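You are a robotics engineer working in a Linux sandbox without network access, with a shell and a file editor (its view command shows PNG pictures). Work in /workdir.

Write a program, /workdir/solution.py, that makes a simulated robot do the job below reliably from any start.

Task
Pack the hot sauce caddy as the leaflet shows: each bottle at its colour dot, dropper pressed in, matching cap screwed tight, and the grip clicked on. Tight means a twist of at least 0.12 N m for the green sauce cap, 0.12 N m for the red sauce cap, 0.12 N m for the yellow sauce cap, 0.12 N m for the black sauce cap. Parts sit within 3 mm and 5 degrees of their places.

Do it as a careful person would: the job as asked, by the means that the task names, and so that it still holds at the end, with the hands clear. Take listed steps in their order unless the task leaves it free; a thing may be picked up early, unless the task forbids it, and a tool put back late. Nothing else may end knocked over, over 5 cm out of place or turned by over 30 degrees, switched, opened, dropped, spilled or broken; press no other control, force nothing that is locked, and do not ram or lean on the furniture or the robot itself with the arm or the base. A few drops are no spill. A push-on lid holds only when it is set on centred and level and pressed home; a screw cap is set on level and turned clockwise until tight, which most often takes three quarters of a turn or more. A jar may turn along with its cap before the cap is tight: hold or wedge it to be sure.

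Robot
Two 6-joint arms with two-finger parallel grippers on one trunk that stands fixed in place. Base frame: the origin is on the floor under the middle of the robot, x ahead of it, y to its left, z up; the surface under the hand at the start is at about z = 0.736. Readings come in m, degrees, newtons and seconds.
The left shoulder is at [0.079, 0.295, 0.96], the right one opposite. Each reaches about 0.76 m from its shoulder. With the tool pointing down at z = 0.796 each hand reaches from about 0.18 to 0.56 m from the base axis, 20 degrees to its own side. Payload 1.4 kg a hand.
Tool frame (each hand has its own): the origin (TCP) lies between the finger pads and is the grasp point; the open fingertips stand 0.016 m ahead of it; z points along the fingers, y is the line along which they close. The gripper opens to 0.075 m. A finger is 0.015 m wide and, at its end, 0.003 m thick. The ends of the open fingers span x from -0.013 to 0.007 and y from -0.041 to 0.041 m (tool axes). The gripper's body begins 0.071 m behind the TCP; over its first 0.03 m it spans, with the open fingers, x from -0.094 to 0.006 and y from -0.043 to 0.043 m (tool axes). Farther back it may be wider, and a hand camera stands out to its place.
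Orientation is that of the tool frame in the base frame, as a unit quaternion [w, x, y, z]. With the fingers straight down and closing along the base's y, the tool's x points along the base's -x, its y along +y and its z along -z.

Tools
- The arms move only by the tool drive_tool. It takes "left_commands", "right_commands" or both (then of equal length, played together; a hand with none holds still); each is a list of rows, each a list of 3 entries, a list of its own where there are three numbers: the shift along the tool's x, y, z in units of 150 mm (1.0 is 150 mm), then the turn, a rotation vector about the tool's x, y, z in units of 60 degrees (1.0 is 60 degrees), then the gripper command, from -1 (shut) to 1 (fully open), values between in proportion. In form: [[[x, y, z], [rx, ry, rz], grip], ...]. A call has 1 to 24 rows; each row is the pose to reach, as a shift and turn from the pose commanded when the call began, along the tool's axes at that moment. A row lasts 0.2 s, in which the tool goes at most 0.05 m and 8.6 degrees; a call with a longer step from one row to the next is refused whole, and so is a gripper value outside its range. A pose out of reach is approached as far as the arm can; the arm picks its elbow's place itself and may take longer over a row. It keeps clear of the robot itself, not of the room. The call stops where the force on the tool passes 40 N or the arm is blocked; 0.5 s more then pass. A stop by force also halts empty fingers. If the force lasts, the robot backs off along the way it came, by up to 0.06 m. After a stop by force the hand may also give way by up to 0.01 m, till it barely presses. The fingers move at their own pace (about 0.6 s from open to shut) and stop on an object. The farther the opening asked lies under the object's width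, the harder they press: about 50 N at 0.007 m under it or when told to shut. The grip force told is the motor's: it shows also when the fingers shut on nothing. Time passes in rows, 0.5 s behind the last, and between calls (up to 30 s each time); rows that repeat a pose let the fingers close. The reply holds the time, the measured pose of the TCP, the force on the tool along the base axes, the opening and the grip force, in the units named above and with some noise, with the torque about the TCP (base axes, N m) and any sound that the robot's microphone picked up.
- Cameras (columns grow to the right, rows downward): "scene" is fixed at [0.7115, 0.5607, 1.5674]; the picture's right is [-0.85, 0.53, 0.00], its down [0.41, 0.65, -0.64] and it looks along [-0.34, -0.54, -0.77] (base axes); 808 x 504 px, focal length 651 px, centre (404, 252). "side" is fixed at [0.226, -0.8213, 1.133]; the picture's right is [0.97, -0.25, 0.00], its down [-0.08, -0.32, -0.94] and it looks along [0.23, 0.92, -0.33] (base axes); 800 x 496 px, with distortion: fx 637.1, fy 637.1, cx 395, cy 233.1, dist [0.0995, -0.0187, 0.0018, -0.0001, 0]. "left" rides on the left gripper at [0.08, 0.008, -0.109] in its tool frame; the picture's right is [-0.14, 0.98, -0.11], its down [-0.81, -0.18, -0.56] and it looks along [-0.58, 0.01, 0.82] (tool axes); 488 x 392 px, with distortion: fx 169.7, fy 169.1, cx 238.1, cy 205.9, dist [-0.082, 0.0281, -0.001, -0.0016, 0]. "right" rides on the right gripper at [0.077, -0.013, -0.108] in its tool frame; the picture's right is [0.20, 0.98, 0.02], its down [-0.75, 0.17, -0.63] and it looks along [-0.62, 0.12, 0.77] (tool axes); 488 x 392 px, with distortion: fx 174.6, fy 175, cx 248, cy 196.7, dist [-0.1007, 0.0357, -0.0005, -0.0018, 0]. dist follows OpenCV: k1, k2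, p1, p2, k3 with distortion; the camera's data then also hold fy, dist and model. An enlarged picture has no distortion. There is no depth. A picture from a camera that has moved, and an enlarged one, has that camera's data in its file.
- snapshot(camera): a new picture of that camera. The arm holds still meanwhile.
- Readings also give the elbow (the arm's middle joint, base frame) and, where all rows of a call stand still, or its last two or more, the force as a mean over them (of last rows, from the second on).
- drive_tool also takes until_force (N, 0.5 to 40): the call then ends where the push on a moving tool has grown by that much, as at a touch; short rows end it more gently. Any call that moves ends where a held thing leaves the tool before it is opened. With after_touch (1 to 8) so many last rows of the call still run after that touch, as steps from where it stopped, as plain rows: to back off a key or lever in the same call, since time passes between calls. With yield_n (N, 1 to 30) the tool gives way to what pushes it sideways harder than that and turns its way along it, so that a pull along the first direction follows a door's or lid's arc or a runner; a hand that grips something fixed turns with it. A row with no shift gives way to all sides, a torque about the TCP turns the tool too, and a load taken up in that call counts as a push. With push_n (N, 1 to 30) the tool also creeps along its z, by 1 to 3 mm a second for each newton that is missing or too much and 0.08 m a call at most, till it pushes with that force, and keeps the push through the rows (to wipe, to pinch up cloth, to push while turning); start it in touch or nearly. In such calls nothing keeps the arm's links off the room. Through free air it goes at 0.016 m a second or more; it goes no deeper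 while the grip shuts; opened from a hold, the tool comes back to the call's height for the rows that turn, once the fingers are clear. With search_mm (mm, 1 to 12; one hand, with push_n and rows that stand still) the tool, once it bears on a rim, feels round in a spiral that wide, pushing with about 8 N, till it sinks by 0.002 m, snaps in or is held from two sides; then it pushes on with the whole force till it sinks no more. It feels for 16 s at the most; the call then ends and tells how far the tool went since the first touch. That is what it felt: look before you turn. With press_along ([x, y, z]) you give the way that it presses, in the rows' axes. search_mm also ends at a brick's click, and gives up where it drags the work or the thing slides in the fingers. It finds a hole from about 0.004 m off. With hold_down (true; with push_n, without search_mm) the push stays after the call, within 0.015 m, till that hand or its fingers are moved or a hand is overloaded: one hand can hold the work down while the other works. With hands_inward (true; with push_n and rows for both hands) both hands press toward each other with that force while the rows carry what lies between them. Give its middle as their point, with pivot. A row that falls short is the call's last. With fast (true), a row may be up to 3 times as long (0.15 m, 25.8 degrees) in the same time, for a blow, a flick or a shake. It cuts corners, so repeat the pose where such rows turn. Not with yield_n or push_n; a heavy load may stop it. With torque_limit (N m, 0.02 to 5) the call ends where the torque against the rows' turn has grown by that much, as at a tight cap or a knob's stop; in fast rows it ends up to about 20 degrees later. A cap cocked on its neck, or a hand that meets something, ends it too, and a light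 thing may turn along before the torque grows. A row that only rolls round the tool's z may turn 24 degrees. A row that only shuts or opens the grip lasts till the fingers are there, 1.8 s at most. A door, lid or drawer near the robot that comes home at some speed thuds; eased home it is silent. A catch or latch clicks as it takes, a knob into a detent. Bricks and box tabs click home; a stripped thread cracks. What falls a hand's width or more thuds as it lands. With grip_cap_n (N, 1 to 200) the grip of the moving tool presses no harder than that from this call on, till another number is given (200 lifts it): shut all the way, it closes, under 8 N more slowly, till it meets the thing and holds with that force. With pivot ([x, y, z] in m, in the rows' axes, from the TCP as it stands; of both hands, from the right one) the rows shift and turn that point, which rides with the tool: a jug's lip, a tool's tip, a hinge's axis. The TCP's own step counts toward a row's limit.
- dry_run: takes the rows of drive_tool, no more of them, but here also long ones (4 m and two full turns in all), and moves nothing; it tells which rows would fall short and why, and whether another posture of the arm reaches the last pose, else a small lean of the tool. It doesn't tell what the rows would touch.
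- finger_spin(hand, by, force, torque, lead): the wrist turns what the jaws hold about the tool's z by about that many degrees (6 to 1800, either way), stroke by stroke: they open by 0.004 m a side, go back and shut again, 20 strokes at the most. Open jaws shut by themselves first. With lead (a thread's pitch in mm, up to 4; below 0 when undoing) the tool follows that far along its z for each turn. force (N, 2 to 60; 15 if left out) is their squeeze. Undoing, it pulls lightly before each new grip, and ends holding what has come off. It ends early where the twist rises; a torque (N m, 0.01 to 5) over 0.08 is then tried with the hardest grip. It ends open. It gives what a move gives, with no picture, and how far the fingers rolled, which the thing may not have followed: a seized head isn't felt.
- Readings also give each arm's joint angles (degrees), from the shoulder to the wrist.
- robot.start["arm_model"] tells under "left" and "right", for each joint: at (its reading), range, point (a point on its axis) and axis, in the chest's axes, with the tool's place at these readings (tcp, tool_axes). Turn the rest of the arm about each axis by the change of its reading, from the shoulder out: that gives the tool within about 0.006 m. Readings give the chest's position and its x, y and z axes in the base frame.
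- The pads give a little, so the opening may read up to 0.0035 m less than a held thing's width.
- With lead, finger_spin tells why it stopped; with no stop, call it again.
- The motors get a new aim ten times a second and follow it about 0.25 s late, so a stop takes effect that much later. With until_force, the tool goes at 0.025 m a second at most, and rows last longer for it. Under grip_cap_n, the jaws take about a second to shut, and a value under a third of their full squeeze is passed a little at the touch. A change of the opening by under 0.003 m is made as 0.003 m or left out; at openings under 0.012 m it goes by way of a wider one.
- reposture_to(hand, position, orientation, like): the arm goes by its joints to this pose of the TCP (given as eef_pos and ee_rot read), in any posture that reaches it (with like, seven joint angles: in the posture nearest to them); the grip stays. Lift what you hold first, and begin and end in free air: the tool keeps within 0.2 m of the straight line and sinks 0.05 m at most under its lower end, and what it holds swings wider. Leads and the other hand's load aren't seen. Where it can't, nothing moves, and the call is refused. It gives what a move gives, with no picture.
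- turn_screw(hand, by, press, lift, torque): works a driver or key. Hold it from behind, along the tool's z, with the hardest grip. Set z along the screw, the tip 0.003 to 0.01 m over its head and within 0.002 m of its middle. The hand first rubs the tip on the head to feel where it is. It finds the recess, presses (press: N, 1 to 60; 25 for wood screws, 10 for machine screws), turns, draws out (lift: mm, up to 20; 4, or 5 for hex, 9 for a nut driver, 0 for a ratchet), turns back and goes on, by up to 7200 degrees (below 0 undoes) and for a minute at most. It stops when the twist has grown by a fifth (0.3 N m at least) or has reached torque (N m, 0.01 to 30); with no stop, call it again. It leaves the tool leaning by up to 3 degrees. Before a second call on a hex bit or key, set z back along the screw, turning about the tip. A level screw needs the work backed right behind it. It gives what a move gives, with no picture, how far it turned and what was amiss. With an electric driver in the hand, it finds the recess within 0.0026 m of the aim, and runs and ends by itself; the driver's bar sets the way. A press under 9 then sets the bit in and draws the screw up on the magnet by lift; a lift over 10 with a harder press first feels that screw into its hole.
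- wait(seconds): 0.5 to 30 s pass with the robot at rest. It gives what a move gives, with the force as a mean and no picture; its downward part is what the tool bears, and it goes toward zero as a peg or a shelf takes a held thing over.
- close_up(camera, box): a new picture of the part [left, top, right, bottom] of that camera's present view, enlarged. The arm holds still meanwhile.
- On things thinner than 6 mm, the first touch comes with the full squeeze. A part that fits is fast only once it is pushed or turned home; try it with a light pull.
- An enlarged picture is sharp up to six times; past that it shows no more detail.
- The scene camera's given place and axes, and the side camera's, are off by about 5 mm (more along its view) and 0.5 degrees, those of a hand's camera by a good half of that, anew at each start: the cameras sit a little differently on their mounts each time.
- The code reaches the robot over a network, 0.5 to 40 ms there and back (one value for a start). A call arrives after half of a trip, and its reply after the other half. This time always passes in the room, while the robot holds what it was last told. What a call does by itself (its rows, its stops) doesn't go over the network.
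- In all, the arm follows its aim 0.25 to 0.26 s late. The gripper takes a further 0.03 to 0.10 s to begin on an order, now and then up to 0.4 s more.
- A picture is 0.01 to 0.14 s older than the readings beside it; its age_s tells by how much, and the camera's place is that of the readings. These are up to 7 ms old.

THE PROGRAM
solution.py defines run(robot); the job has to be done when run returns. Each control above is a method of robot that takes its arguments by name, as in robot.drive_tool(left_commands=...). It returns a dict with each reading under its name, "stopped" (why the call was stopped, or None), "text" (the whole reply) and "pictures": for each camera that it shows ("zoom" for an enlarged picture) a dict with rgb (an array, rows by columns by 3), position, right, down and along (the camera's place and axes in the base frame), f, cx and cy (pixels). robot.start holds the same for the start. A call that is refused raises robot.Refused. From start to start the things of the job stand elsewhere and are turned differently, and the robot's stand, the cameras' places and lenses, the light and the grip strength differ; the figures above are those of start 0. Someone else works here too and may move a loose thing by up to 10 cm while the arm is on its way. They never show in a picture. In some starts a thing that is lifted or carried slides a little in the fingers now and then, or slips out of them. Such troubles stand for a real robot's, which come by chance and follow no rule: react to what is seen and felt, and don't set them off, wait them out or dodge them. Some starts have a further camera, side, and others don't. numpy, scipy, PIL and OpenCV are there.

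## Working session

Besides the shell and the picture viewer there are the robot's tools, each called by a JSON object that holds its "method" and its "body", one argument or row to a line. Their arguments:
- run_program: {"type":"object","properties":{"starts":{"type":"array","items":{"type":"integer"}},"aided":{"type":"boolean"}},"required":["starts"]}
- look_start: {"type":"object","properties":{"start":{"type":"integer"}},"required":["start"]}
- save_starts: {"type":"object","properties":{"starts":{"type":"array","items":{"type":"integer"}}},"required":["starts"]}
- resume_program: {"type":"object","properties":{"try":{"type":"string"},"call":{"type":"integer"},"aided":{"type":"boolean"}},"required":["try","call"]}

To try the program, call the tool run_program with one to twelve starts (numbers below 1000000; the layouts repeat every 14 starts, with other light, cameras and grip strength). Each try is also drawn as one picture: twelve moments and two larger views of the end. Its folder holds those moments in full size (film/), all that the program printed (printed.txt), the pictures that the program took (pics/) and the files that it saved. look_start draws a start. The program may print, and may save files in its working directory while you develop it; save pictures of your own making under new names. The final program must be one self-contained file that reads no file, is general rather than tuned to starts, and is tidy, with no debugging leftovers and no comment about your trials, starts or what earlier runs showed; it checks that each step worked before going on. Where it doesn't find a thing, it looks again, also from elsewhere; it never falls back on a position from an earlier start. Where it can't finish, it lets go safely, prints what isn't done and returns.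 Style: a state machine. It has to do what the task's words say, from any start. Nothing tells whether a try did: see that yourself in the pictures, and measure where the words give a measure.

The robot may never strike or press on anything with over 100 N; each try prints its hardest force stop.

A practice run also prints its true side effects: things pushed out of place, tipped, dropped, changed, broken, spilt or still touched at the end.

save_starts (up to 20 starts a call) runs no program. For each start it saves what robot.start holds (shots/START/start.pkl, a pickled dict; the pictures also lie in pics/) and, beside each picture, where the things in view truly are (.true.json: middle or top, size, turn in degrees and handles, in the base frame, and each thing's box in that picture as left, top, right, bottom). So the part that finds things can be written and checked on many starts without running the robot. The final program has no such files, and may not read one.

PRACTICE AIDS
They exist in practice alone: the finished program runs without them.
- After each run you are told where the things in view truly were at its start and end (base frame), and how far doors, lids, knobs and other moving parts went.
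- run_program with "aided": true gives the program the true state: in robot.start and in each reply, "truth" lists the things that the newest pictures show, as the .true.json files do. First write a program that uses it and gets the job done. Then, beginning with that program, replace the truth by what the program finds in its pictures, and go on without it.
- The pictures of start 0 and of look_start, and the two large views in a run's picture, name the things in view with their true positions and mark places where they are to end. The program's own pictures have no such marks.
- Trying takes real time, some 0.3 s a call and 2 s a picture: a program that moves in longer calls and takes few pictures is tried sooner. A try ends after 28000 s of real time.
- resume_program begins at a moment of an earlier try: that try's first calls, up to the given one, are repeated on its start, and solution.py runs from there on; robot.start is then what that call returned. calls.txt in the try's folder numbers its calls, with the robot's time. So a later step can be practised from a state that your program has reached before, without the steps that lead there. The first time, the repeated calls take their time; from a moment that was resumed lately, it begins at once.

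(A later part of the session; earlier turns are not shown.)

```bash
cd /workdir && cat src/40_arm.py
```

```text
# ---------------------------------------------------------------- arms

WIDEST = 0.075


class Trouble(Exception):
    """A step went wrong and has to be taken up afresh."""


class Arm:
    """One arm: its kinematics, the errors of its readings, and how it is driven.

    The arm is also the frame of its tool. Its errors are six joint offsets, a shift, the sag of
    four joints under gravity, and six small joint errors that fade as the arm moves on.
    """

    LOW = np.array([-147, -87, 17, -87.7, 3, -117.5]) * DEG
    HIGH = np.array([172, 117, 174, 87.7, 177, 117.5]) * DEG
    SPARE = np.array([1, 2, 12, 1.2, 1.5, 1.5]) * DEG
    STIFFNESS = np.array([80, 80, 80, 11, 10, 10])
    FRICTION = np.array([0.37, 1.12, 0.84, 0.62, 0.5, 0.5]) * DEG
    BACKLASH = np.array([0.135, 0.04, 0.01, 0.03, 0.07, 0.05]) * DEG
    JITTER = np.array([0.05, 0.05, 0.05, 0.08, 0.1, 0.08]) * DEG
    SCATTER = np.array([0.11, 0.16, 0.22, 0.17, 0.11, 0.11]) * DEG
    HAND = np.array([0.044, 0, 0.1662])

    def __init__(self, station, side):
        self.station, self.side, self.estimator = station, side, station.estimator
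        self.sign = -1 if side == "left" else 1
        self.base = np.array([0.06, -0.3 * self.sign, 0.96])
        self.slots = self.estimator.add(self, 19)
        self.errors = np.r_[np.zeros(9), np.array([1, 0.5, 3.3, 10]) * DEG, np.zeros(6)]
        self.estimator.reset(self.slots, np.r_[np.array([0.5, 0.6, 0.5, 2.8, 1.8, 1.8]) * DEG, [5 * MM] * 3,
                                               np.array([0.6, 1, 2.5, 15]) * DEG, self.JITTER])
        home = self.joints_for(pose(DOWN, (0.33, -0.18 * self.sign, 0.9)))
        self.slide = -self.jacobian(home)[:3] @ self.bending(home) * (np.arange(19) < 13)
        self.slide[:, 6:9] = np.eye(3)

        start = station.robot.start
        mount = inv(self.pose_in(start)) @ camera_pose(start["pictures"][side])
        self.mount = Frame(self.estimator, self, mount, spread(3.2, 4.5, 0.3, 0.3))
        self.fingers = [Body(finger_shape(u), self) for u in (-1, 1)]
        self.palm, self.stalk, self.wrist = (Body(s, self) for s in (palm_shape(), camera_shape(mount), wrist_shape()))
        fine, coarse = (self.fingers[1].shape.cloud(spacing * MM) for spacing in (5, 13))
        self.finger_points = np.vstack([fine[fine[:, 2] > -0.02], coarse[coarse[:, 2] <= -0.02]])
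        self.palm_points = np.vstack([body.shape.cloud(18 * MM) for body in (self.palm, self.stalk)])
        self.wrist_points = self.wrist.shape.cloud(24 * MM)

        self.held, self.width, self.opening, self.lost_aim = None, 0.0, WIDEST, True
        self.push, self.sense, self.extra = np.zeros(6), np.zeros(6), np.zeros((2, 6))
        self.aim = self.q = self.joints_for(self.pose_in(start))
        self.read(start)

    # kinematics as the motors read them

    def forward(self, q):
        R = rot(2, self.sign * q[..., 0])
        p = self.base + R @ [0.02, 0, 0]
        for joint, link in ((1, [0, 0, 0.264]), (2, [-0.06, 0, 0.245]), (3, [0, 0, 0.074])):
            R = R @ rot(1, q[..., joint])
            p = p + R @ link
        R = R @ rot(0, self.sign * (q[..., 4] - np.pi / 2)) @ rot(2, self.sign * q[..., 5])
        return pose(R, p + R @ self.HAND)

    def joints_for(self, T):
        wrist = T[..., :3, 3] - T[..., :3, :3] @ self.HAND - self.base
        turn = heading(wrist)
        M = rot(2, -turn) @ T[..., :3, :3]
        pitch = np.arctan2(M[..., 0, 2], M[..., 2, 2]) % (2 * np.pi)
        out, up = norm(wrist[..., :2]) - 0.02 - 0.074 * np.sin(pitch), wrist[..., 2] - 0.074 * np.cos(pitch)
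        upper, fore = 0.264, np.hypot(0.06, 0.245)
        bend = np.arccos(np.clip((out ** 2 + up ** 2 - upper ** 2 - fore ** 2) / (2 * upper * fore), -1, 1))
        shoulder = np.arctan2(out, up) - np.arctan2(fore * np.sin(bend), upper + fore * np.cos(bend))
        elbow = bend + np.arctan2(0.06, 0.245)
        yaw, roll = -np.arcsin(np.clip(M[..., 1, 2], -1, 1)), np.arctan2(M[..., 1, 0], M[..., 1, 1])
        return np.stack([self.sign * turn, shoulder, elbow, pitch - shoulder - elbow,
                         self.sign * yaw + np.pi / 2, self.sign * roll], -1)

    def spine(self, q):
        """Points along the arm, from the shoulder to the fingers."""
        upper = rot(2, self.sign * q[..., 0]) @ rot(1, q[..., 1]) @ [0, 0, 0.27]
        hand = np.moveaxis(apply(self.forward(q), [-self.HAND * [1, 1, 1.5], -0.3 * self.HAND]), -2, 0)
        joints = [self.base + 0 * upper, self.base + upper, *hand]
        return np.concatenate([np.linspace(a, b, 5, axis=-2)[..., 1:, :] for a, b in zip(joints, joints[1:])], -2)

    def jacobian(self, q):
        T, moved = self.forward(q), self.forward(q + 1e-6 * np.eye(6))
        return np.hstack([moved[:, :3, 3] - T[:3, 3], to_rotvec(moved[:, :3, :3] @ T[:3, :3].T)]).T / 1e-6

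    def levers(self, q, middle=(-0.04, 0, -0.14)):
        """The lever about each joint of the hand's weight, or of another that rides on the tool."""
        heights = self.forward(q[..., None, :] + 1e-6 * np.eye(7, 6))[..., 2, :] @ [*middle, 1]
        return (heights[..., 6:] - heights[..., :6]) / 1e-6

    def slack(self, q):
        """How far the joints are from their nearest limit."""
        return (np.minimum(q - self.LOW, self.HIGH - q) - self.SPARE).min(-1)

    @staticmethod
    def sweep(a, b):
        """About how far the hand's farthest point travels between two sets of joints."""
        step = b - a
        return norm(np.r_[step * [0.45, 0.3, 0.25, 0.05, 0.2, 0.12], 0.2 * step[1:4].sum()])

    # the true pose

    def bending(self, q):
        return np.hstack([np.eye(6), np.zeros((6, 3)), np.diag(self.levers(q))[:, 1:5], np.eye(6)])

    def world(self):
        errors = self.errors + self.estimator.x[self.slots]
        if not np.array_equal(errors, self._errors):
            T = self.forward(self.q + self.bent @ errors - self.BACKLASH * self.sense)
            self._errors, self._world = errors, shifted(T, self.slide @ errors)
        return self._world

    def twist(self):
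        M = np.zeros((6, len(self.estimator.x)))
        M[:, self.slots] = self._twist
        return M

    def absorb(self):
        self.errors = self.errors + self.estimator.x[self.slots]

    def offsets(self, q):
        """True joint angles less their readings."""
        return self.errors[:6] + self.errors[13:] + self.levers(q) * np.pad(self.errors[9:13], 1)

    def rough_solve(self, T):
        """The joint readings that put the tool truly at each pose, but for the backlash."""
        q = self.joints_for(shifted(T, -self.slide @ self.errors))
        return q - self.offsets(q)

    def solve(self, T):
        q = self.rough_solve(T)
        step = q + self.BACKLASH * self.sense - self.q
        return q + self.BACKLASH * np.where(np.abs(step) > 0.02 * DEG, np.sign(step), self.sense)

    def predict(self, q):
        """About where the tool truly is at joint readings."""
        return shifted(self.forward(q + self.offsets(q)), self.slide @ self.errors)

    def hides(self, points, eye, grow):
        """Whether the upper arm or the forearm lies between each point and the eye."""
        links = self._links - eye
        along = unit(points - eye) @ links.T
        aside = np.sum(links ** 2, 1) - along ** 2
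        return ((aside < (0.042 + grow) ** 2) & (along > 0) & (along < norm(points - eye)[:, None])).any(1)

    def exerting(self, q, force, at):
        """The lead of the joints' aim that exerts a force at a point."""
        return self.jacobian(q).T @ np.r_[force, np.cross(at - self.predict(q)[:3, 3], force)] / self.STIFFNESS

    def unrolled(self, q):
        """The wrist's frame in the tool's axes."""
        return pose(rot(2, -self.sign * q[..., 5]), -self.HAND * [1, 0, 0])

    def hand_at(self, q, opening):
        """The bodies of the hand as they would stand at joint readings."""
        table = self.station.table
        tool = inv(table.world()) @ self.predict(q)
        offsets = [pose(p=(0, -opening / 2, 0)), pose(p=(0, opening / 2, 0)), np.eye(4), np.eye(4), self.unrolled(q)]
        return [Body(body.shape, table, tool @ offset)
                for body, offset in zip([*self.fingers, self.palm, self.stalk, self.wrist], offsets)]

    def hand_cloud(self, q, opening):
        """Points on the hand at joint readings."""
        finger, tool = self.finger_points + [0, opening / 2, 0], self.predict(q)
        return np.concatenate([apply(tool, np.vstack([finger, finger * [1, -1, 1], self.palm_points])),
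                               apply(tool @ self.unrolled(q), self.wrist_points)], -2)

    def cloud(self, q):
        """Points on the hand as it is now, and on what it holds, at joint readings."""
        if not self.held:
            return self.hand_cloud(q, max(self.opening, self.gap))
        load = apply(self.predict(q) @ inv(self.world()) @ self.held.sized, self.held.kind.cloud)
        return np.concatenate([self.hand_cloud(q, self.gap), load], -2)

    # readings and commands

    def pose_in(self, reply):
        R = Rotation.from_quat(np.roll(reply[self.side + "_ee_rot"], -1)).as_matrix()
        return pose(R, reply[self.side + "_eef_pos"])

    def read(self, reply):
        q, T = np.delete(reply[self.side + "_joint angles"], 2) * DEG, self.pose_in(reply)
        F = shifted(self.forward(q), reply["chest position"] - self.base * UP)
        weights = np.repeat([1 / 1.4e-4, 1 / 0.002], 3)
        J = self.jacobian(q)
        miss = np.r_[T[:3, 3] - F[:3, 3], to_rotvec(T[:3, :3] @ F[:3, :3].T)]
        q += np.linalg.solve(J.T * weights ** 2 @ J + np.eye(6) / (0.1 * DEG) ** 2, J.T @ (weights ** 2 * miss))
        keep = np.exp(-np.abs(q - self.q).sum() / (60 * DEG))
        self.errors[13:] *= keep
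        self.estimator.fade(slice(self.slots.start + 13, self.slots.stop), keep, self.JITTER)
        self.sense = np.clip(self.sense + (q - self.q) / self.BACKLASH, -1, 1)
        self.q, self.bent, self._errors, self._links = q, self.bending(q), None, self.spine(q)[:8]
        J[:3] += cross_matrix(T[:3, 3]) @ J[3:]
        self._twist = J @ self.bent + np.pad(self.slide, ((0, 3), (0, 0)))
        self.gap = reply[self.side + "_finger_gap"]
        self.torque = np.array(reply[self.side + "_ft_torque"])
        self.force = np.array(reply.get(self.side + "_mean force") or reply[self.side + "_force"])
        self.wrist.offset = self.unrolled(q)
        for u, finger in zip((-1, 1), self.fingers):
            finger.offset = pose(p=(0, u * (self.gap + MM) / 2, 0))

    def send(self, aims, **options):
        """Plays rows of joint aims."""
        aims = np.clip(aims, self.LOW, self.HIGH)
        grip = float(np.clip(2 * self.opening / WIDEST - 1, -1, 1))
        rows = []
        for a, b in zip([self.aim, *aims], aims):
            step = inv(self.forward(a)) @ self.forward(b)
            count = int(max(norm(step[:3, 3]) / 0.045, norm(to_rotvec(step[:3, :3])) / (7.7 * DEG))) + 1
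            rows += list(np.linspace(a, b, count + 1)[1:])
        for first in range(0, len(rows), 24):
            chunk = np.array(rows[first:first + 24])
            commands = [[(T[:3, 3] / 0.15).tolist(), (to_rotvec(T[:3, :3]) / (60 * DEG)).tolist(), grip]
                        for T in inv(self.forward(self.aim)) @ self.forward(chunk)]
            reply = self.station.call("drive_tool", **{self.side + "_commands": commands}, **options)
            self.aim = chunk[-1]
            if reply["stopped"]:
                self.aim, self.lost_aim = self.q, True
                raise Trouble(f"the {self.side} arm was stopped: {reply['stopped']}")

    def regain_aim(self):
        """After a stop the commanded pose is unknown; an absolute move makes it known again."""
        self.aim = np.clip(self.q, self.LOW + DEG, self.HIGH - DEG)
        T = self.forward(self.aim)
        self.station.call("reposture_to", hand=self.side, position=T[:3, 3].tolist(),
                          orientation=np.roll(Rotation.from_matrix(T[:3, :3]).as_quat(), 1).tolist(),
                          like=np.insert(self.aim / DEG, 2, 0).tolist())
        self.lost_aim = False

    def lead(self, q, sense):
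        """How far the aim has to lie ahead of joints that slide in the given sense, or stand."""
        width = self.FRICTION.copy()
        width[1] *= np.clip(self.levers(q)[1] / 0.35, 0.5, 1.6)
        lead = sense * width + (self.extra[0] * (1 - sense) + self.extra[1] * (1 + sense)) / 2
        if self.held:
            middle = apply(self.held.frame.T, [self.held.shape.centre * self.held.scale])[0]
            lead -= self.held.kind.weight * self.held.scale ** 3 * self.levers(q, middle) / self.STIFFNESS
        return lead

    def follow(self, path, push=np.zeros(6), shy=0.0, rest=2, free=False):
        """Takes the joints along a path, leading each by its friction; push is a further lead that presses.

        After a move through free air, the leads are corrected by where the joints have stopped.
        """
        aims, start, anchor, sense = [], self.q, self.q, np.zeros(6)
        for q, ahead in zip(path, [*path[1:], path[-1]]):
            moving = np.abs(ahead - anchor) > 0.02 * DEG
            sense, anchor = np.where(moving, np.sign(ahead - anchor), sense), np.where(moving, ahead, anchor)
            aims.append(q + self.lead(q, sense) - shy * sense * self.SCATTER)
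        pushes = np.linspace(self.push, push, len(aims) + 1)[1:] if np.ndim(push) == 1 else np.array(push)
        self.push = pushes[-1]
        self.send([*(aims + pushes), *[aims[-1] + self.push] * rest])
        debug_move(self, start, path, sense, shy, free)  # DEV
        if free:
            miss = np.clip(self.aim - self.q - self.lead(self.q, sense), -3 * self.SCATTER, 3 * self.SCATTER)
            stuck = np.abs(self.q - start) < 0.03 * DEG
            miss[stuck] = (sense * np.maximum(sense * miss, 1.2 * self.SCATTER))[stuck]
            self.extra = np.clip(self.extra + 0.4 * miss * [sense < 0, sense > 0], -0.9 * DEG, 0.9 * DEG)

    def settle(self, T, tolerance, points=0.02 * circle(4), lenient=UP * 0.5, tries=12):
        """Moves as few joints as will do until points that ride on the tool are where pose T puts them.

        The longer the vector lenient, the less a miss along it counts. Gives the miss that is left.
        """
        weights = np.eye(3) - np.outer(lenient, lenient)
        for attempt in range(tries + 1):
            here = apply(self.world(), points)
            miss = (apply(T, points) - here) @ weights
            worst = norm(miss).max()
            trail = [*trail, worst / MM] if attempt else [worst / MM]  # DEV
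            if worst < tolerance or attempt == tries:
                debug("  settle", np.array(trail)) if attempt else 0  # DEV
                return worst
            if worst > 3 * MM:
                self.follow(np.linspace(self.q, self.solve(T), 4)[1:], rest=1, free=True)
                continue
            J = self.jacobian(self.q).T[:, None]
            A = ((J[..., :3] + np.cross(J[..., 3:], here - self.world()[:3, 3])) @ weights).reshape(6, -1).T
            options = [(np.inf, (0,) * 6)]
            for used in list(itertools.product((0, 1), repeat=6))[1:]:
                B = A * used
                step = np.linalg.solve(B.T @ B + 0.03 ** 2 * np.eye(6), B.T @ miss.ravel())
                if self.slack(self.q + step) > min(self.slack(self.q), -0.3 * DEG) - 1e-6:
                    left = np.sum((B @ step - miss.ravel()) ** 2) + 0.1 * np.sum((B * self.SCATTER) ** 2)
                    options.append((left, tuple(step)))
            step = np.array(min(options)[1])
            step += self.BACKLASH * (np.sign(step) - self.sense) * (step != 0)
            self.follow([self.q + step], shy=0.4, rest=1, free=True)
```

```bash
cd /workdir && cat src/50_station.py src/55_search.py
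```

```text
# ---------------------------------------------------------------- the robot and what it knows of the table

GOOD_FIT = 0.64


class Station:
    """The arms, the cameras and the estimate of where everything is."""

    def __init__(self, robot):
        self.robot, self.estimator = robot, Estimator()
        self.arms = [Arm(self, side) for side in ("left", "right")]
        self.cameras = {arm.side: Camera(robot, arm.side, arm.mount) for arm in self.arms}
        for name, picture in robot.start["pictures"].items():
            if name not in self.cameras:
                frame = Frame(self.estimator, None, camera_pose(picture), spread(7, 7, 0.5, 0.5))
                self.cameras[name] = Camera(robot, name, frame)
        self.table = Frame(self.estimator, None, pose(p=(0, 0, 0.738)), spread(0, 9, 0, 0))
        self.parts, self.sounds, self.spots = [], [], []
        self.caddy = self.add(CADDY)
        self.bottles = [self.add(BOTTLE, colour, self.caddy) for colour in COLOURS]
        self.tall, self.low = self.add(TALL_DIVIDER, base=self.caddy), self.add(LOW_DIVIDER, base=self.caddy)
        self.grip = self.add(GRIP, base=self.tall)
        self.caps = [self.add(CAP, bottle.colour, bottle) for bottle in self.bottles]
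        self.boards, self.leaflet = [self.add(PARTS_BOARD), self.add(BOARD)], self.add(LEAFLET)
        self.droppers = [self.add(DROPPER, base=bottle) for bottle in self.bottles]

    def add(self, kind, colour=None, base=None):
        self.parts.append(Part(kind, Frame(self.estimator, self.table), colour, base))
        return self.parts[-1]

    @property
    def scale(self):
        return self.estimator.scale

    @property
    def level(self):
        return self.table.world()[2, 3]

    def call(self, control, **arguments):
        reply = getattr(self.robot, control)(**arguments)
        for arm in self.arms:
            arm.read(reply)
        self.sounds += [str(reply["heard"])] if reply.get("heard") else []
        return reply

    def partner(self, arm):
        return self.arms[arm is self.arms[0]]

    def fixed_cameras(self):
        return [camera for camera in self.cameras.values() if not camera.frame.parent]

    def workspace(self, step):
        """A grid on the part of the table that the hands can reach."""
        return corners(np.arange(0.23, 0.75 + step / 2, step), np.arange(-0.58, 0.65 + step / 2, step), (self.level,))

    def known(self):
        return [part for part in self.parts if part.known]

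    def blockers(self):
        return self.known() + [body for arm in self.arms for body in (*arm.fingers, arm.palm, arm.wrist, arm)]

    def attach(self, part, parent, sigma, T=None):
        """From now on the part moves with a parent frame."""
        part.frame.place(parent, inv(parent.world()) @ (part.pose if T is None else T), sigma)

    def fit(self, body, views, coarse, blockers):
        """Pulls the estimate being tried to the edges in the views; gives their traces."""
        stages = [(2 * coarse + 3, (1.5 * coarse + 1, coarse + 0.5))] if coarse else []
        for reach, widths in stages + [(4, (1.8, 1.3, 1.3))]:
            traces = [t for t in (Trace(view, body, blockers) for view in views) if len(t.ids) >= 16]
            for trace in traces:
                trace.search(reach)
            for width in widths if traces else ():
                self.estimator.solve(*map(sum, zip(*(trace.equations(width) for trace in traces))))
        return traces

    def match(self, body, view, blockers):
        """The merit of the best fit of a body in one view, and the state that it leads to."""
        estimator, best = self.estimator, (0, None)
        trace = Trace(view, body, blockers)
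        for guess, coarse in [(estimator.kept, 1)] + trace.guesses() if len(trace.ids) >= 16 else ():
            estimator.x = guess
            for fitted in self.fit(body, [view], coarse, blockers):
                merit = fitted.merit - 0.003 * estimator.surprise
                if merit > best[0]:
                    best = merit, estimator.outcome()
        estimator.x = estimator.kept
        return best

    def consensus(self, body, views, blockers):
        """The worth of a body's best fit to several views together, the views that agree, and the estimate."""
        traces = [t for t in (Trace(view, body, blockers) for view in views) if len(t.ids) >= 24 and t.share > 0.22]
        views = [t.view for t in sorted(traces, key=lambda t: -t.share)]
        estimator, start, best = self.estimator, self.estimator.state(), (0, [], None)
        for lead in range(len(views)):
            merits, agreeing = [], []
            for view in views[lead:] + views[:lead]:
                merit, state = self.match(body, view, blockers)
                merits.append(merit)
                if merit >= GOOD_FIT:
                    estimator.restore(state)
                    agreeing.append(view)
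                elif not agreeing:
                    break
            worth = np.maximum(np.subtract(merits, 0.5), 0).sum()
            if agreeing and worth > best[0]:
                best = worth, agreeing, estimator.x
            estimator.restore(start)
            if min(merits) > GOOD_FIT + 0.1:
                break
        return best

    def locate(self, body, views, least=1, others=(), blockers=None):
        """Fits a body to the views that bear it out, if there are enough, and tells how many do.

        Unless it fits very well, other poses are tried for it too, and taken if they fit clearly better.
        """
        blockers, estimator, frame = self.blockers() if blockers is None else blockers, self.estimator, body.frame
        worth, agreeing, x = self.consensus(body, views, blockers)
        if len(others) and (len(agreeing) < 2 or worth < 0.39 * len(agreeing)):
            kept, worth = frame.T, 1.12 * worth
            for T in others:
                frame.T = inv(frame.parent.world()) @ T
                rival = self.consensus(body, views, blockers)
                if rival[0] > worth:
                    debug("  rival %.2f > %.2f" % (rival[0], worth))  # DEV
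                    kept, (worth, agreeing, x) = frame.T, rival
            frame.T = kept
        first = [t for t in (Trace(view, body, blockers) for view in views) if len(t.ids) >= 24 and t.share > 0.22]  # DEV
        traces = []
        if len(agreeing) >= least:
            estimator.x = x
            traces = self.fit(body, agreeing, 0, blockers)
        debug_fit(self, body, first, traces)  # DEV
        estimator.restore(estimator.outcome() if traces else estimator.state())
        estimator.commit()
        return len(traces)

    def hidden(self, points, eye, body=None, grow=0.0):
        """Whether something that is known, other than a body, lies between each point and the eye."""
        return np.any([other.hides(points, eye, grow) for other in self.blockers() if other is not body], 0)

    def colours(self, points, views, body=None):
        """The colours that the views show at the points."""
        found = [np.zeros((0, 3))]
        for view in views:
            pixels = view.project(points)[0]
            x, y = pixels[view.inside(pixels) & ~self.hidden(points, view.eye, body)].round().astype(int).T
            found.append(view.rgb[y, x])
        return np.vstack(found)

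    def doubt(self, body, camera):
        """The standard deviation of a body's place as a camera would see it."""
        M = body.frame.twist() - camera.frame.twist()
        M = M[:3] - cross_matrix(body.centre) @ M[3:]
        M = cross_matrix(unit(body.centre - camera.frame.world()[:3, 3])) @ M
        return np.sqrt(np.linalg.eigvalsh(M @ self.estimator.P @ M.T)[-1])

    def photograph(self, body, taken, cameras=None):
        """Close views of a body from every camera that can see it; views already taken are used again."""
        outline = apply(body.sized, body.shape.vertices)
        points = apply(body.sized, body.kind.cloud[::len(body.kind.cloud) // 40 + 1])
        views = []
        for camera in cameras or self.cameras.values():
            eye, pad = camera.frame.world()[:3, 3], 3 * self.doubt(body, camera) + 6 * MM
            box = camera.box_around(outline, pad)
            if box is None or self.hidden(points, eye, body).mean() > 0.85:
                continue
            wanted = camera.f * camera.size[0] / (box[2] - box[0])
            fitting = [view for view in taken if view.frame is camera.frame and view.f > 0.7 * wanted
                       and view.inside(view.project(outline)[0], pad * view.f / norm(body.centre - eye)).all()]
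            views.append(fitting[0] if fitting else camera.shoot(box))
        taken += views
        return views

    def look(self, *bodies):
        """Locates bodies near where they are thought to be; tells for each how many cameras saw it."""
        taken = []
        return [self.locate(body, self.photograph(body, taken), others=self.slips(body)) for body in bodies]

    def slips(self, part):
        """The poses to which a part may have slid if it is held."""
        if part.frame.parent not in self.arms:
            return []
        pinch = part.frame.parent.world() @ pose(p=PAD)
        turns = np.array([-22, -13, -6, 6, 13, 22] if not part.kind.small else [-14, 14]) * DEG
        return [*(pinch @ pose(rot(1, turns)) @ inv(pinch) @ part.pose), shifted(part.pose, -7 * MM * UP)]

    def calibrate_mount(self, arm):
        """Finds where a hand's camera truly sits from how it sees the fingers."""
        camera = self.cameras[arm.side]
        outline = Body(fingers_outline(arm.gap / MM), arm)
        view = camera.shoot(camera.box_around(apply(outline.pose, outline.shape.points), 0.012))
        return self.locate(outline, [view], blockers=())


# ---------------------------------------------------------------- searching

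class Search:
    """Looks for things all over the table, in one wide view from each camera. The arms hold still meanwhile."""

    def __init__(self, station):
        self.station, self.refuted = station, []
        points = np.vstack([station.workspace(0.04) + height * UP for height in (0, 0.16)])
        self.views = [view for view in (camera.panorama(points) for camera in station.cameras.values()) if view]

    def score(self, part, poses, shifts, grain, views, outline=True):
        """How much the views look like the part at each sized pose under each shift."""
        kind, total, middles = part.kind, 0, apply(poses, [part.shape.centre])[:, 0]
        for view in views:
            shrink = max(1, round(0.45 * grain * view.f / np.median(norm(middles - view.eye))))
            tints = view.tinted(shrink, part.colour or kind.tint)
            score = view.sample(tints, shrink, apply(poses, kind.core), 0, shifts)
            if outline:
                toward = unit(np.einsum("ij,ijk->ik", view.eye - middles, poses[:, :3, :3]))
                angles = np.round(np.array([heading(toward), np.arcsin(toward[:, 2])]).T / (10 * DEG)).astype(int)
                points, tangents = np.swapaxes([part.shape.sketch(*a) for a in angles.tolist()], 0, 1)
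                points, ahead = apply(poses, points), apply(poses, points + MM * tangents)
                across = heading(view.project(ahead)[0] - view.project(points)[0]) / np.pi + 0.5
                layers = np.round(across * view.BINS) % view.BINS
                edges = view.sample(view.ridges(shrink), shrink, points, layers, shifts)
                score = np.sqrt(np.clip(score, 0.02, 0.5) * 2) * (edges + 0.03)
            total = total + score
        return total / (len(views) + 0.5)

    @staticmethod
    def variants(part, rests):
        """The sized poses in which a part can rest over the origin, at every yaw that looks different."""
        kind, scale, poses = part.kind, part.scale, []
        for R in rests:
            T = kind.resting(R, scale, kind.shape.centre) * [scale, scale, scale, 1]
            span = 2 * np.pi / (len(kind.turns) if abs(R[2, 2]) > 0.99 else 1)
            reach = norm(apply(T, kind.shape.vertices)[:, :2]).max()
            poses += list(pose(rot(2, np.linspace(0, span, int(0.7 * span * reach / kind.grain) + 1, False))) @ T)
        return np.array([T for T in poses if kind is not LEAFLET or T[0, 0] > 0.5])

    def best(self, part, poses, shifts, grain, views, count=1):
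        """The best scores among shifted poses, with the poses; none of them close to a better one."""
        scores, found = self.score(part, poses, shifts, grain, views), []
        poses, scores = shifted(poses, shifts[scores.argmax(1)]), scores.max(1)
        middles = apply(poses, [part.shape.centre])[:, 0]
        while len(found) < count and scores.max() > -np.inf:
            k = scores.argmax()
            found.append((scores[k], poses[k]))
            scores[norm(middles - middles[k]) < 3 * grain + 0.005] = -np.inf
        return found

    def refine(self, part, T, views):
        """The best score near a sized pose, and the best pose; for a small part, one for each way it can rest."""
        kind, middle, steps = part.kind, apply(T, [part.shape.centre]), np.arange(-2, 3)
        if kind.small:
            views = [view for view in views if view.inside(view.project(middle)[0])[0]
                     and not self.station.hidden(middle, view.eye)[0]] or views
            shifts = corners(2 * steps, 2 * steps, np.arange(6) * 2.5) * MM + [*middle[0, :2], self.station.level]
            scores, poses = zip(*(self.best(part, shifted(self.variants(part, [R]), shifts[0]), shifts - shifts[0],
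                                            kind.grain, views)[0] for R in kind.rests))
            return max(scores[0], 0.9 * max(scores)), poses
        for grain in kind.grain * np.array((0.6,) if kind.grasps else (1, 0.7, 0.45, 0.25)):
            moves = steps * grain / 2
            yaws = np.add.outer(moves[1:4] / part.radius, (0, np.pi) if kind.round else 0).ravel()
            shifts = corners(moves, moves, moves[1:4] if kind.grasps else (0,))
            score, T = self.best(part, pose(rot(2, yaws), middle) @ shifted(T, -middle), shifts, grain, views)[0]
        return score, [T]

    def candidates(self, part, rests, views):
        """Likely scores and sized poses of a part that rests on the table or on a board."""
        kind, station = part.kind, self.station
        tiles, steps = station.workspace(8 * kind.grain), (np.arange(8) - 3.5) * kind.grain
        shifts = corners(steps, steps, (0,) if kind in GROUNDED else (0, BOARD_TOP * MM * station.scale))
        variants = self.variants(part, rests)
        specks = pose(np.eye(3) * 0.01, tiles + apply(variants[0], kind.core).mean(0) * UP)
        tints = self.score(part, specks, shifts, kind.grain, views, outline=False).max(1)
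        poses = shifted(variants, tiles[tints >= 0.15 * tints.max(), None]).reshape(-1, 4, 4)
        rough = [T for _, T in self.best(part, poses, shifts, kind.grain, views, 40) if self.vacant(part, T)]
        return [self.refine(part, T, views) for T in rough[:24 if kind.grasps else 5]]

    def vacant(self, part, T):
        """Whether a part at a sized pose would stay out of the things that are known."""
        points = apply(T, np.vstack([part.kind.core, [part.shape.centre]]))
        return all(other.shape.distance(apply(inv(other.sized), points)).min() > 0 for other in self.station.known()
                   if other.kind.grasps or part.kind in GROUNDED)

    def outline(self, board):
        """Finds the sides of the board on which bottles and caps stand, as the clearest straight edges round them."""
        station, half = self.station, board.shape.vertices.max(0) * board.scale
        spots = [part.spot() for part in station.bottles + station.caps if part.found]
        spots = [spot for spot in spots if spot[2] > station.level + half[2] / 2]
        if not spots:
            return False
        T = pose(p=(*np.mean(spots, 0)[:2], station.level))
        sides, reach = np.full(4, 0.08), np.arange(50, 240, 1.5) * MM
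        for span, count in ((42, 29), (3, 7), (0.8, 5)):
            yaws, scores = np.linspace(-span, span, count) * DEG, np.zeros((count, 4, len(reach)))
            for k, view in itertools.product(range(4), self.views):
                frames = T @ pose(rot(2, yaws + k * np.pi / 2))
                points = apply(frames, corners(reach, np.linspace(-sides[k - 1], sides[k - 3], 18)[1:-1], half[2:]))
                inner, outer = (np.float32(view.project(points + by * frames[:, None, :3, 0])[0]) for by in (-0.002, 0.002))
                change = np.subtract(*(cv2.remap(view.tone, p, None, cv2.INTER_LINEAR) for p in (inner, outer)))
                seen = view.shows(inner) & view.shows(outer)
                seen[seen] = ~station.hidden(points[seen], view.eye, board, 4 * MM)
                change = (change * seen[..., None]).reshape(count, len(reach), -1, 3).mean(2)
                scores[:, k] += np.sqrt(norm(change) + 4) * (reach > apply(inv(frames), spots)[..., :1].max(1))
            best = scores.max(2).sum(1).argmax()
            T, sides = T @ pose(rot(2, yaws[best])), reach[scores[best].argmax(1)]
        station.attach(board, station.table, spread(3, 0, 0, 2), T @ pose(p=(*(sides[:2] - sides[2:]) / 2, 0)))
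        board.offset = np.diag([*(sides[:2] + sides[2:]) / (2 * half[:2]), 1, 1])
        return True

    def confirm(self, part, poses):
        """Whether close views bear out a part at one of some sized poses; if so, it is located there."""
        station = self.station
        T, *others = np.array(poses) / [*[part.scale] * 3, 1]
        sigma = spread(3, 3, 0.15 / part.radius, 0.2 / part.radius)
        if part.kind in GROUNDED:
            T[2, 3], sigma = station.level, spread(3, 0, 0, 2) if station.known() else spread(20, 0, 0, 5)
        station.attach(part, station.table, sigma, T)
        if not part.kind.grasps:
            return True
        colours = station.colours(apply(part.sized, part.kind.core), self.views)
        if part.colour and max(COLOURS, key=lambda colour: likeness(colours, colour).sum()) != part.colour:
            return False
        views = station.photograph(part, [])
        clear = sum(Trace(view, part, station.blockers()).share > 0.55 for view in views)
        return station.locate(part, views, min(clear // 2, 1 + part.kind.small) + 1, others) > 0

    def find(self, part):
        """Finds a part wherever it stands or lies. Until something is known, the cameras don't agree closely."""
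        if part.kind is BOARD:
            part.found = self.outline(part)
            return
        groups = [self.views] if self.station.known() else [[view] for view in self.views]
        upright, *others = part.kind.rests
        for rests in [[upright]] + [others] * (len(others) > 0 and not part.kind.small):
            found = [candidate for views in groups for candidate in self.candidates(part, rests, views)]
            found = [(score, poses) for score, poses in found if score > 0.1 and not any(
                kind is part.kind and norm(place - poses[0][:3, 3]) < 0.01 for kind, place in self.refuted)]
            for score, poses in sorted(found, key=lambda candidate: -candidate[0])[:3]:
                debug("candidate", part, "%.2f" % score, poses[0][:3, 3] / MM)  # DEV
                part.found = self.confirm(part, poses)
                if part.found:
                    return
                if not part.colour:
                    self.refuted.append((part.kind, poses[0][:3, 3]))
```

```bash
cd /workdir && cat src/60_plan.py
```

```text
# ---------------------------------------------------------------- planning

ROOMY, TAKING_GAP, LEAVING_GAP, RETURN_GAP = 0.03, 0.016, 0.008, 0.006
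STROKE_STEP = 5 * DEG
BEST_REACH = 0.39  # how far ahead both hands have the most freedom at the height of the caps


def lifted(tools, height):
    """Tool poses moved as nearly upward as goes without moving along the line of closing."""
    closing = tools[..., :3, 1]
    return shifted(tools, height * unit(UP - closing * closing[..., 2:]))


def longest_run(flags):
    """The indices of the longest unbroken run of true flags in a ring."""
    breaks = np.flatnonzero(~np.r_[False, flags, flags, False])
    k = np.diff(breaks).argmax()
    return np.arange(breaks[k], breaks[k + 1] - 1) % len(flags)


class Planner:
    """Chooses grasps and paths that the arms can reach and that touch nothing."""

    def __init__(self, station):
        self.station = station

    def obstacles(self, arm, ignore=()):
        """All that is known but for some parts, the arm's load, and what sits on them."""
        spared = [arm.held, *ignore]
        return [part for part in self.station.known() if part not in spared and not (part.entered and part.base in spared)]

    def clearance(self, points, obstacles, pads=0.0, table=True):
        """For each set of points, the least room between them and the table or an obstacle."""
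        room = np.minimum(points[..., 2] - self.station.level * table, 2 * ROOMY)
        for body in obstacles:
            sized = body.sized
            box = apply(sized, body.shape.vertices)
            low, high = box.min(0) - 1.4 * ROOMY, box.max(0) + 1.4 * ROOMY
            near = np.nonzero((points[..., 1] > low[1]) & (points[..., 1] < high[1]) & (points[..., 2] < high[2]))
            inside = ((points[near] > low) & (points[near] < high)).all(-1)
            near = tuple(index[inside] for index in near)
            for first in range(0, inside.sum(), 20000):
                some = tuple(index[first:first + 20000] for index in near)
                room[some] = np.minimum(room[some], body.shape.distance(apply(inv(sized), points[some])))
        return np.minimum((room - pads).min(-1), ROOMY)

    def rate(self, arm, tools, opening, obstacles, lift, most=60):
        """The cost of having the hand at each pose and raising it from there.

        It is infinite where the hand can't be, and for all but the likeliest poses of each row.
        """
        q = arm.rough_solve(np.stack([tools, lifted(tools, lift)]))
        slack, (_, _, elbow, _, yaw, roll) = arm.slack(q), np.moveaxis(q[0], -1, 0)
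        cost = np.tensordot((1.5, 0.7), 0.012 / (np.maximum(slack, 0) + 0.012), 1)
        cost += 0.5 * np.maximum(0.9 - elbow, 0) + 0.4 * (yaw - np.pi / 2) ** 2 + 0.08 * roll ** 2
        cost[slack.min(0) < 0] = np.inf
        cost[cost.argsort().argsort() >= most] = np.inf
        able = np.isfinite(cost)
        points = arm.hand_cloud(q[:, able], opening)
        pads = np.interp(norm(points[0, :1] - tools[able][:1, None, :3, 3]), (0.02, 0.07), (0, 4 * MM))
        room = self.clearance(points, obstacles, pads).min(0)
        cost[able] += np.where(room > 0, 0.006 / (np.abs(room) + 0.002), np.inf)
        return cost

    def holds(self, arm, part, grasp, poses, gap, lift, leans=(0,)):
        """For each pose of a part, the cost of the best way to have a grasp on it, and the tool in the part's axes."""
        tips = [pose(rot(0, lean * DEG), (0, 8 * MM * lean * DEG, 0)) for lean in leans]
        holds = np.concatenate([tip @ part.kind.turns @ grasp.tool(part.scale) for tip in tips])
        tools, opening = np.asarray(poses)[:, None] @ holds, min(grasp.width * part.scale + gap, WIDEST)
        cost = self.rate(arm, tools, opening, self.obstacles(arm, [part]), lift, 60 // len(poses) + 2)
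        lever = np.cross((part.kind.cloud.mean(0) - grasp.point) @ grasp.R, [0, 1, 0])
        cost += (part.kind.weight * tools[..., 2, :3] @ lever / 0.05) ** 2
        cost += np.repeat(np.abs(leans), len(part.kind.turns)) / 4
        return cost.min(1), holds[cost.argmin(1)]

    def transfer(self, part, goals, rise, drop, penalties=0, grasps=None):
        """The arm and grasp that take a part from where it is to the best of some goals, and the cost."""
        best, leans = SimpleNamespace(cost=np.inf), (0, -5, 5, -9, 9) if part.kind is LOW_DIVIDER else (0,)
        for grasp, arm in itertools.product(sorted(grasps or part.kind.grasps, key=lambda g: g.cost), self.station.arms):
            if grasp.cost + np.min(penalties) >= best.cost:
                break
            (taking,), (hold,) = self.holds(arm, part, grasp, [part.pose], TAKING_GAP, rise, leans)
            if grasp.cost + taking < best.cost:
                cost = grasp.cost + taking + self.holds(arm, part, grasp, goals, LEAVING_GAP, drop)[0] + penalties
                if cost.min() < best.cost:
                    best = SimpleNamespace(cost=cost.min(), arm=arm, hold=hold, width=grasp.width * part.scale,
                                           rise=rise, goal=goals[cost.argmin()])
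        return best

    def room_for(self, part, poses, others):
        """How far a part would be from the other things at each pose."""
        points = apply(poses, part.kind.cloud * part.scale)
        return self.clearance(points, [other for other in others if other is not part], table=False)

    def berthing(self):
        """The transfer of the caddy to a free place on the table where both hands can work on it."""
        station, known = self.station, [part for part in self.station.known() if part.kind is not LEAFLET]
        x, y, yaw = corners(np.arange(-4, 7) / 100, np.arange(-24, 25) / 200, np.arange(-24, 25, 6) * DEG).T
        poses = pose(rot(2, yaw), np.column_stack([x + BEST_REACH, y, 0 * x + station.level]))
        hull = ConvexHull(np.vstack([apply(part.sized, part.shape.vertices)[:, :2] for part in known])).equations
        overhang = (poses[:, :2, 3] @ hull[:, :2].T + hull[:, 2]).max(1) + 0.03
        cost = (x / 0.03) ** 2 + (y / 0.08) ** 2 + (yaw / (14 * DEG)) ** 2 + (np.maximum(overhang, 0) / 0.01) ** 2
        for some in np.array_split(np.arange(len(cost)), 20):
            cost[some] += np.interp(self.room_for(station.caddy, poses[some], known), (0, 0.004, 0.012, 0.03), (50, 5, 1, 0))
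        chosen = np.argsort(cost)[:30]
        return self.transfer(station.caddy, poses[chosen], 0.018, 0.015, cost[chosen])

    def stops(self, part):
        """Poses in which a part can be put aside: upright or as it lies, where it or something else has stood."""
        station, R = self.station, part.pose[:3, :3]
        turns = list(rot(2, np.arange(1 if part.kind.round else 4) * np.pi / 4))
        turns += list(rot(2, np.arange(12) * np.pi / 6) @ R) if R[2, 2] < 0.8 else []
        resting = np.array([part.kind.resting(turn, part.scale, part.kind.cloud.mean(0)) for turn in turns])
        spots = station.spots + [part.spot()] * (part.frame.parent is station.table)
        stops = shifted(resting, np.reshape(spots, (-1, 1, 3))).reshape(-1, 4, 4)
        stops = stops[self.room_for(part, stops, [other for other in station.known() if other.kind.grasps]) > 0.012]
        return stops[np.argsort(np.abs(stops[:, 0, 3] - BEST_REACH) + 0.1 * tilt_of(stops))[:50]]

    def staging(self, part):
        """The transfer of a part to a free spot from which it gets to its seat in one or two more."""
        station, stops = self.station, self.stops(part)
        if not len(stops):
            return SimpleNamespace(cost=np.inf)
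        costs = np.array([self.holds(arm, part, grasp, [*stops, part.seat], TAKING_GAP, 0.025)[0] + grasp.cost / 2
                          for grasp, arm in itertools.product(part.kind.grasps, station.arms)])
        hops = (costs[:, :-1, None] + costs[:, None]).min(0) + 2
        return self.transfer(part, stops, 0.015, 0.015, np.minimum(hops[:, -1], (hops[:, :-1] + hops[:, -1]).min(1)))

    def strokes(self, arm, cap, ignore):
        """For each grasp on a cap: tool poses clockwise round the origin, the hand's points on the cap when it is
        screwed down, and at which of the poses the hand is free."""
        turns = pose(rot(2, np.arange(0, -2 * np.pi, -STROKE_STEP)))
        places = apply(cap.base.sized, np.outer((SCREWED_DOWN, cap.fitting.height + 3), UP * MM))
        for grasp in CAP_GRASPS:
            tools = turns @ grasp.tool(cap.scale)
            q = arm.rough_solve(shifted(tools, places[:, None]))
            points, free = arm.hand_cloud(q[0], grasp.width * cap.scale + RETURN_GAP), arm.slack(q).min(0) > 0
            free[free] = self.clearance(points[free], self.obstacles(arm, ignore)) > MM
            yield grasp, tools, points, free

    def screwing(self, cap):
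        """How one hand holds a bottle and the other turns its cap, or None."""
        best, bottle = None, cap.base
        width, tops = SHOULDER_GRASPS[0].width * bottle.scale, [part for part in self.station.parts if part.base is bottle]
        holds = np.concatenate([BOTTLE.turns @ grasp.tool(bottle.scale) for grasp in SHOULDER_GRASPS])
        for turner, holder in itertools.permutations(self.station.arms):
            costs = self.rate(holder, bottle.pose @ holds, width + TAKING_GAP, self.obstacles(holder, [bottle]), 0.04)
            strokes = list(self.strokes(turner, cap, tops)) if np.isfinite(costs).any() else ()
            for k in np.argsort(costs)[:min(np.isfinite(costs).sum(), 10)]:
                hand = holder.hand_at(holder.rough_solve(bottle.pose @ holds[k]), width)
                for grasp, tools, points, free in strokes:
                    free = free.copy()
                    free[free] = self.clearance(points[free], hand) > 6 * MM
                    run = longest_run(free)[:19]
                    cost = costs[k] + 40 / max(len(run) - 1, 1) + 14 * (grasp.slant - 0.24) ** 2
                    if len(run) > 4 and (not best or cost < best.cost):
                        best = SimpleNamespace(cost=cost, arm=holder, hold=holds[k], width=width, turner=turner,
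                                               stroke=tools[run], slant=grasp.slant)
        return best

    def vantage(self, arm, points, not_near=()):
        """Joints that keep an arm aside and out of the fixed cameras' sight, with its own camera on the points."""
        station, camera = self.station, self.station.cameras[arm.side]
        x, y, z, yaw, slant, roll = np.random.default_rng(0).uniform(
            (0.2, 0.3, 0.25, -0.8, 0, -0.5), (0.4, 0.53, 0.4, 1.2, 0.9, 1.6), (2500, 6)).T
        q = arm.joints_for(pose(rot(2, yaw * arm.sign) @ DOWN @ rot(1, -slant) @ rot(2, -roll * arm.sign),
                                np.column_stack([x, -y * arm.sign, z + station.level])))
        q = q[(arm.slack(q) > 2 * DEG) & (q[:, 1] > -18 * DEG) & (np.abs(arm.spine(q)[..., 1]).min(1) > 0.29)]
        mount = arm.mount.local()
        in_tool = apply(inv(arm.predict(q)), points)
        local = apply(inv(mount), in_tool)
        pixels = camera.pixels(local)
        seen = ((pixels > 15) & (pixels < camera.size - 15)).all(-1)
        for body in (*arm.fingers, arm.palm):
            eye, *ends = apply(inv(body.offset), np.vstack([mount[:3, 3], in_tool[seen]]))
            seen[seen] = ~body.shape.hides(np.array(ends), eye, 8 * MM)
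        worth = (seen * np.minimum(0.4 / norm(local), 1) ** 2).mean(1)
        for fixed in station.fixed_cameras():
            eye = fixed.frame.world()[:3, 3]
            spine = arm.spine(q) - eye
            aside = np.sum(spine ** 2, -1)[..., None] - (spine @ unit(points - eye).T) ** 2
            worth -= (aside < 0.075 ** 2).any(1).mean(1)
        for eye in not_near:
            worth -= np.exp(-(norm(apply(arm.predict(q), [mount[:3, 3]])[:, 0] - eye) / 0.09) ** 2)
        return q[worth.argmax()]

    def raised(self, arm, q, height, nearer=0.0):
        """Joints that hold the hand higher, and nearer if asked or where the arm's reach ends."""
        T = lifted(arm.predict(q), height)
        inward = unit((arm.base - T[:3, 3]) * [1, 1, 0])
        options = arm.rough_solve(shifted(T, np.arange(nearer, 0.25, 0.005)[:, None] * inward))
        within_reach = options[:, 2] > min(q[2], arm.LOW[2] + arm.SPARE[2])
        return np.clip(options[np.argmax(within_reach)], arm.LOW + DEG, arm.HIGH - DEG)

    def route(self, arm, goal):
        """Joint waypoints to a goal along which the hand and its load keep clear of everything."""
        other = self.station.partner(arm)
        obstacles = self.obstacles(arm) + other.hand_at(other.q, other.gap)
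        ends = np.array([arm.q, goal])
        at_ends = arm.cloud(ends)
        room_at_ends = self.clearance(at_ends, obstacles)
        detours = list(itertools.product((0.03, 0.06, 0.1, 0.15, 0.21), (0, 0.035)))
        starts, stops = ([q] + [self.raised(arm, q, *detour) for detour in detours] for q in ends)
        over = [None, *(np.r_[ends[:, 0].mean(), np.array(q) * DEG, ends[:, 4:].mean(0)]
                        for q in ((0, 80, 80), (-15, 85, 75)))]
        checked = {}

        def shortfall(a, b):
            key = a.tobytes(), b.tobytes()
            if key not in checked:
                along = arm.cloud(np.linspace(a, b, int(arm.sweep(a, b) / 0.015) + 2))
                away = norm(along[:, None] - at_ends).min(-1)
                needed = np.minimum((room_at_ends - 2 * MM + 0.15 * away).min(1), 0.022)
                checked[key] = max((needed - self.clearance(along, obstacles)).max(), 0)
            return checked[key]

        options = [[q for q in (arm.q, a, middle, b, goal) if q is not None]
                   for middle in over for a in starts for b in stops]
        options.sort(key=lambda way: sum(arm.sweep(a, b) for a, b in zip(way, way[1:])))
        best = np.inf, None
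        for way in options:
            legs = sorted(zip(way, way[1:]), key=lambda leg: arm.sweep(*leg))
            if all(shortfall(*leg) < best[0] - MM for leg in legs):
                best = max(shortfall(*leg) for leg in legs), way
        debug("route", arm.side, "short %.1f" % (best[0] / MM), room_at_ends / MM, len(checked))  # DEV
        if best[0] > 0.016:
            raise Trouble(f"the {arm.side} arm has no free way")
        return [b for a, b in zip(best[1], best[1][1:]) if arm.sweep(a, b) > 1e-4]
```

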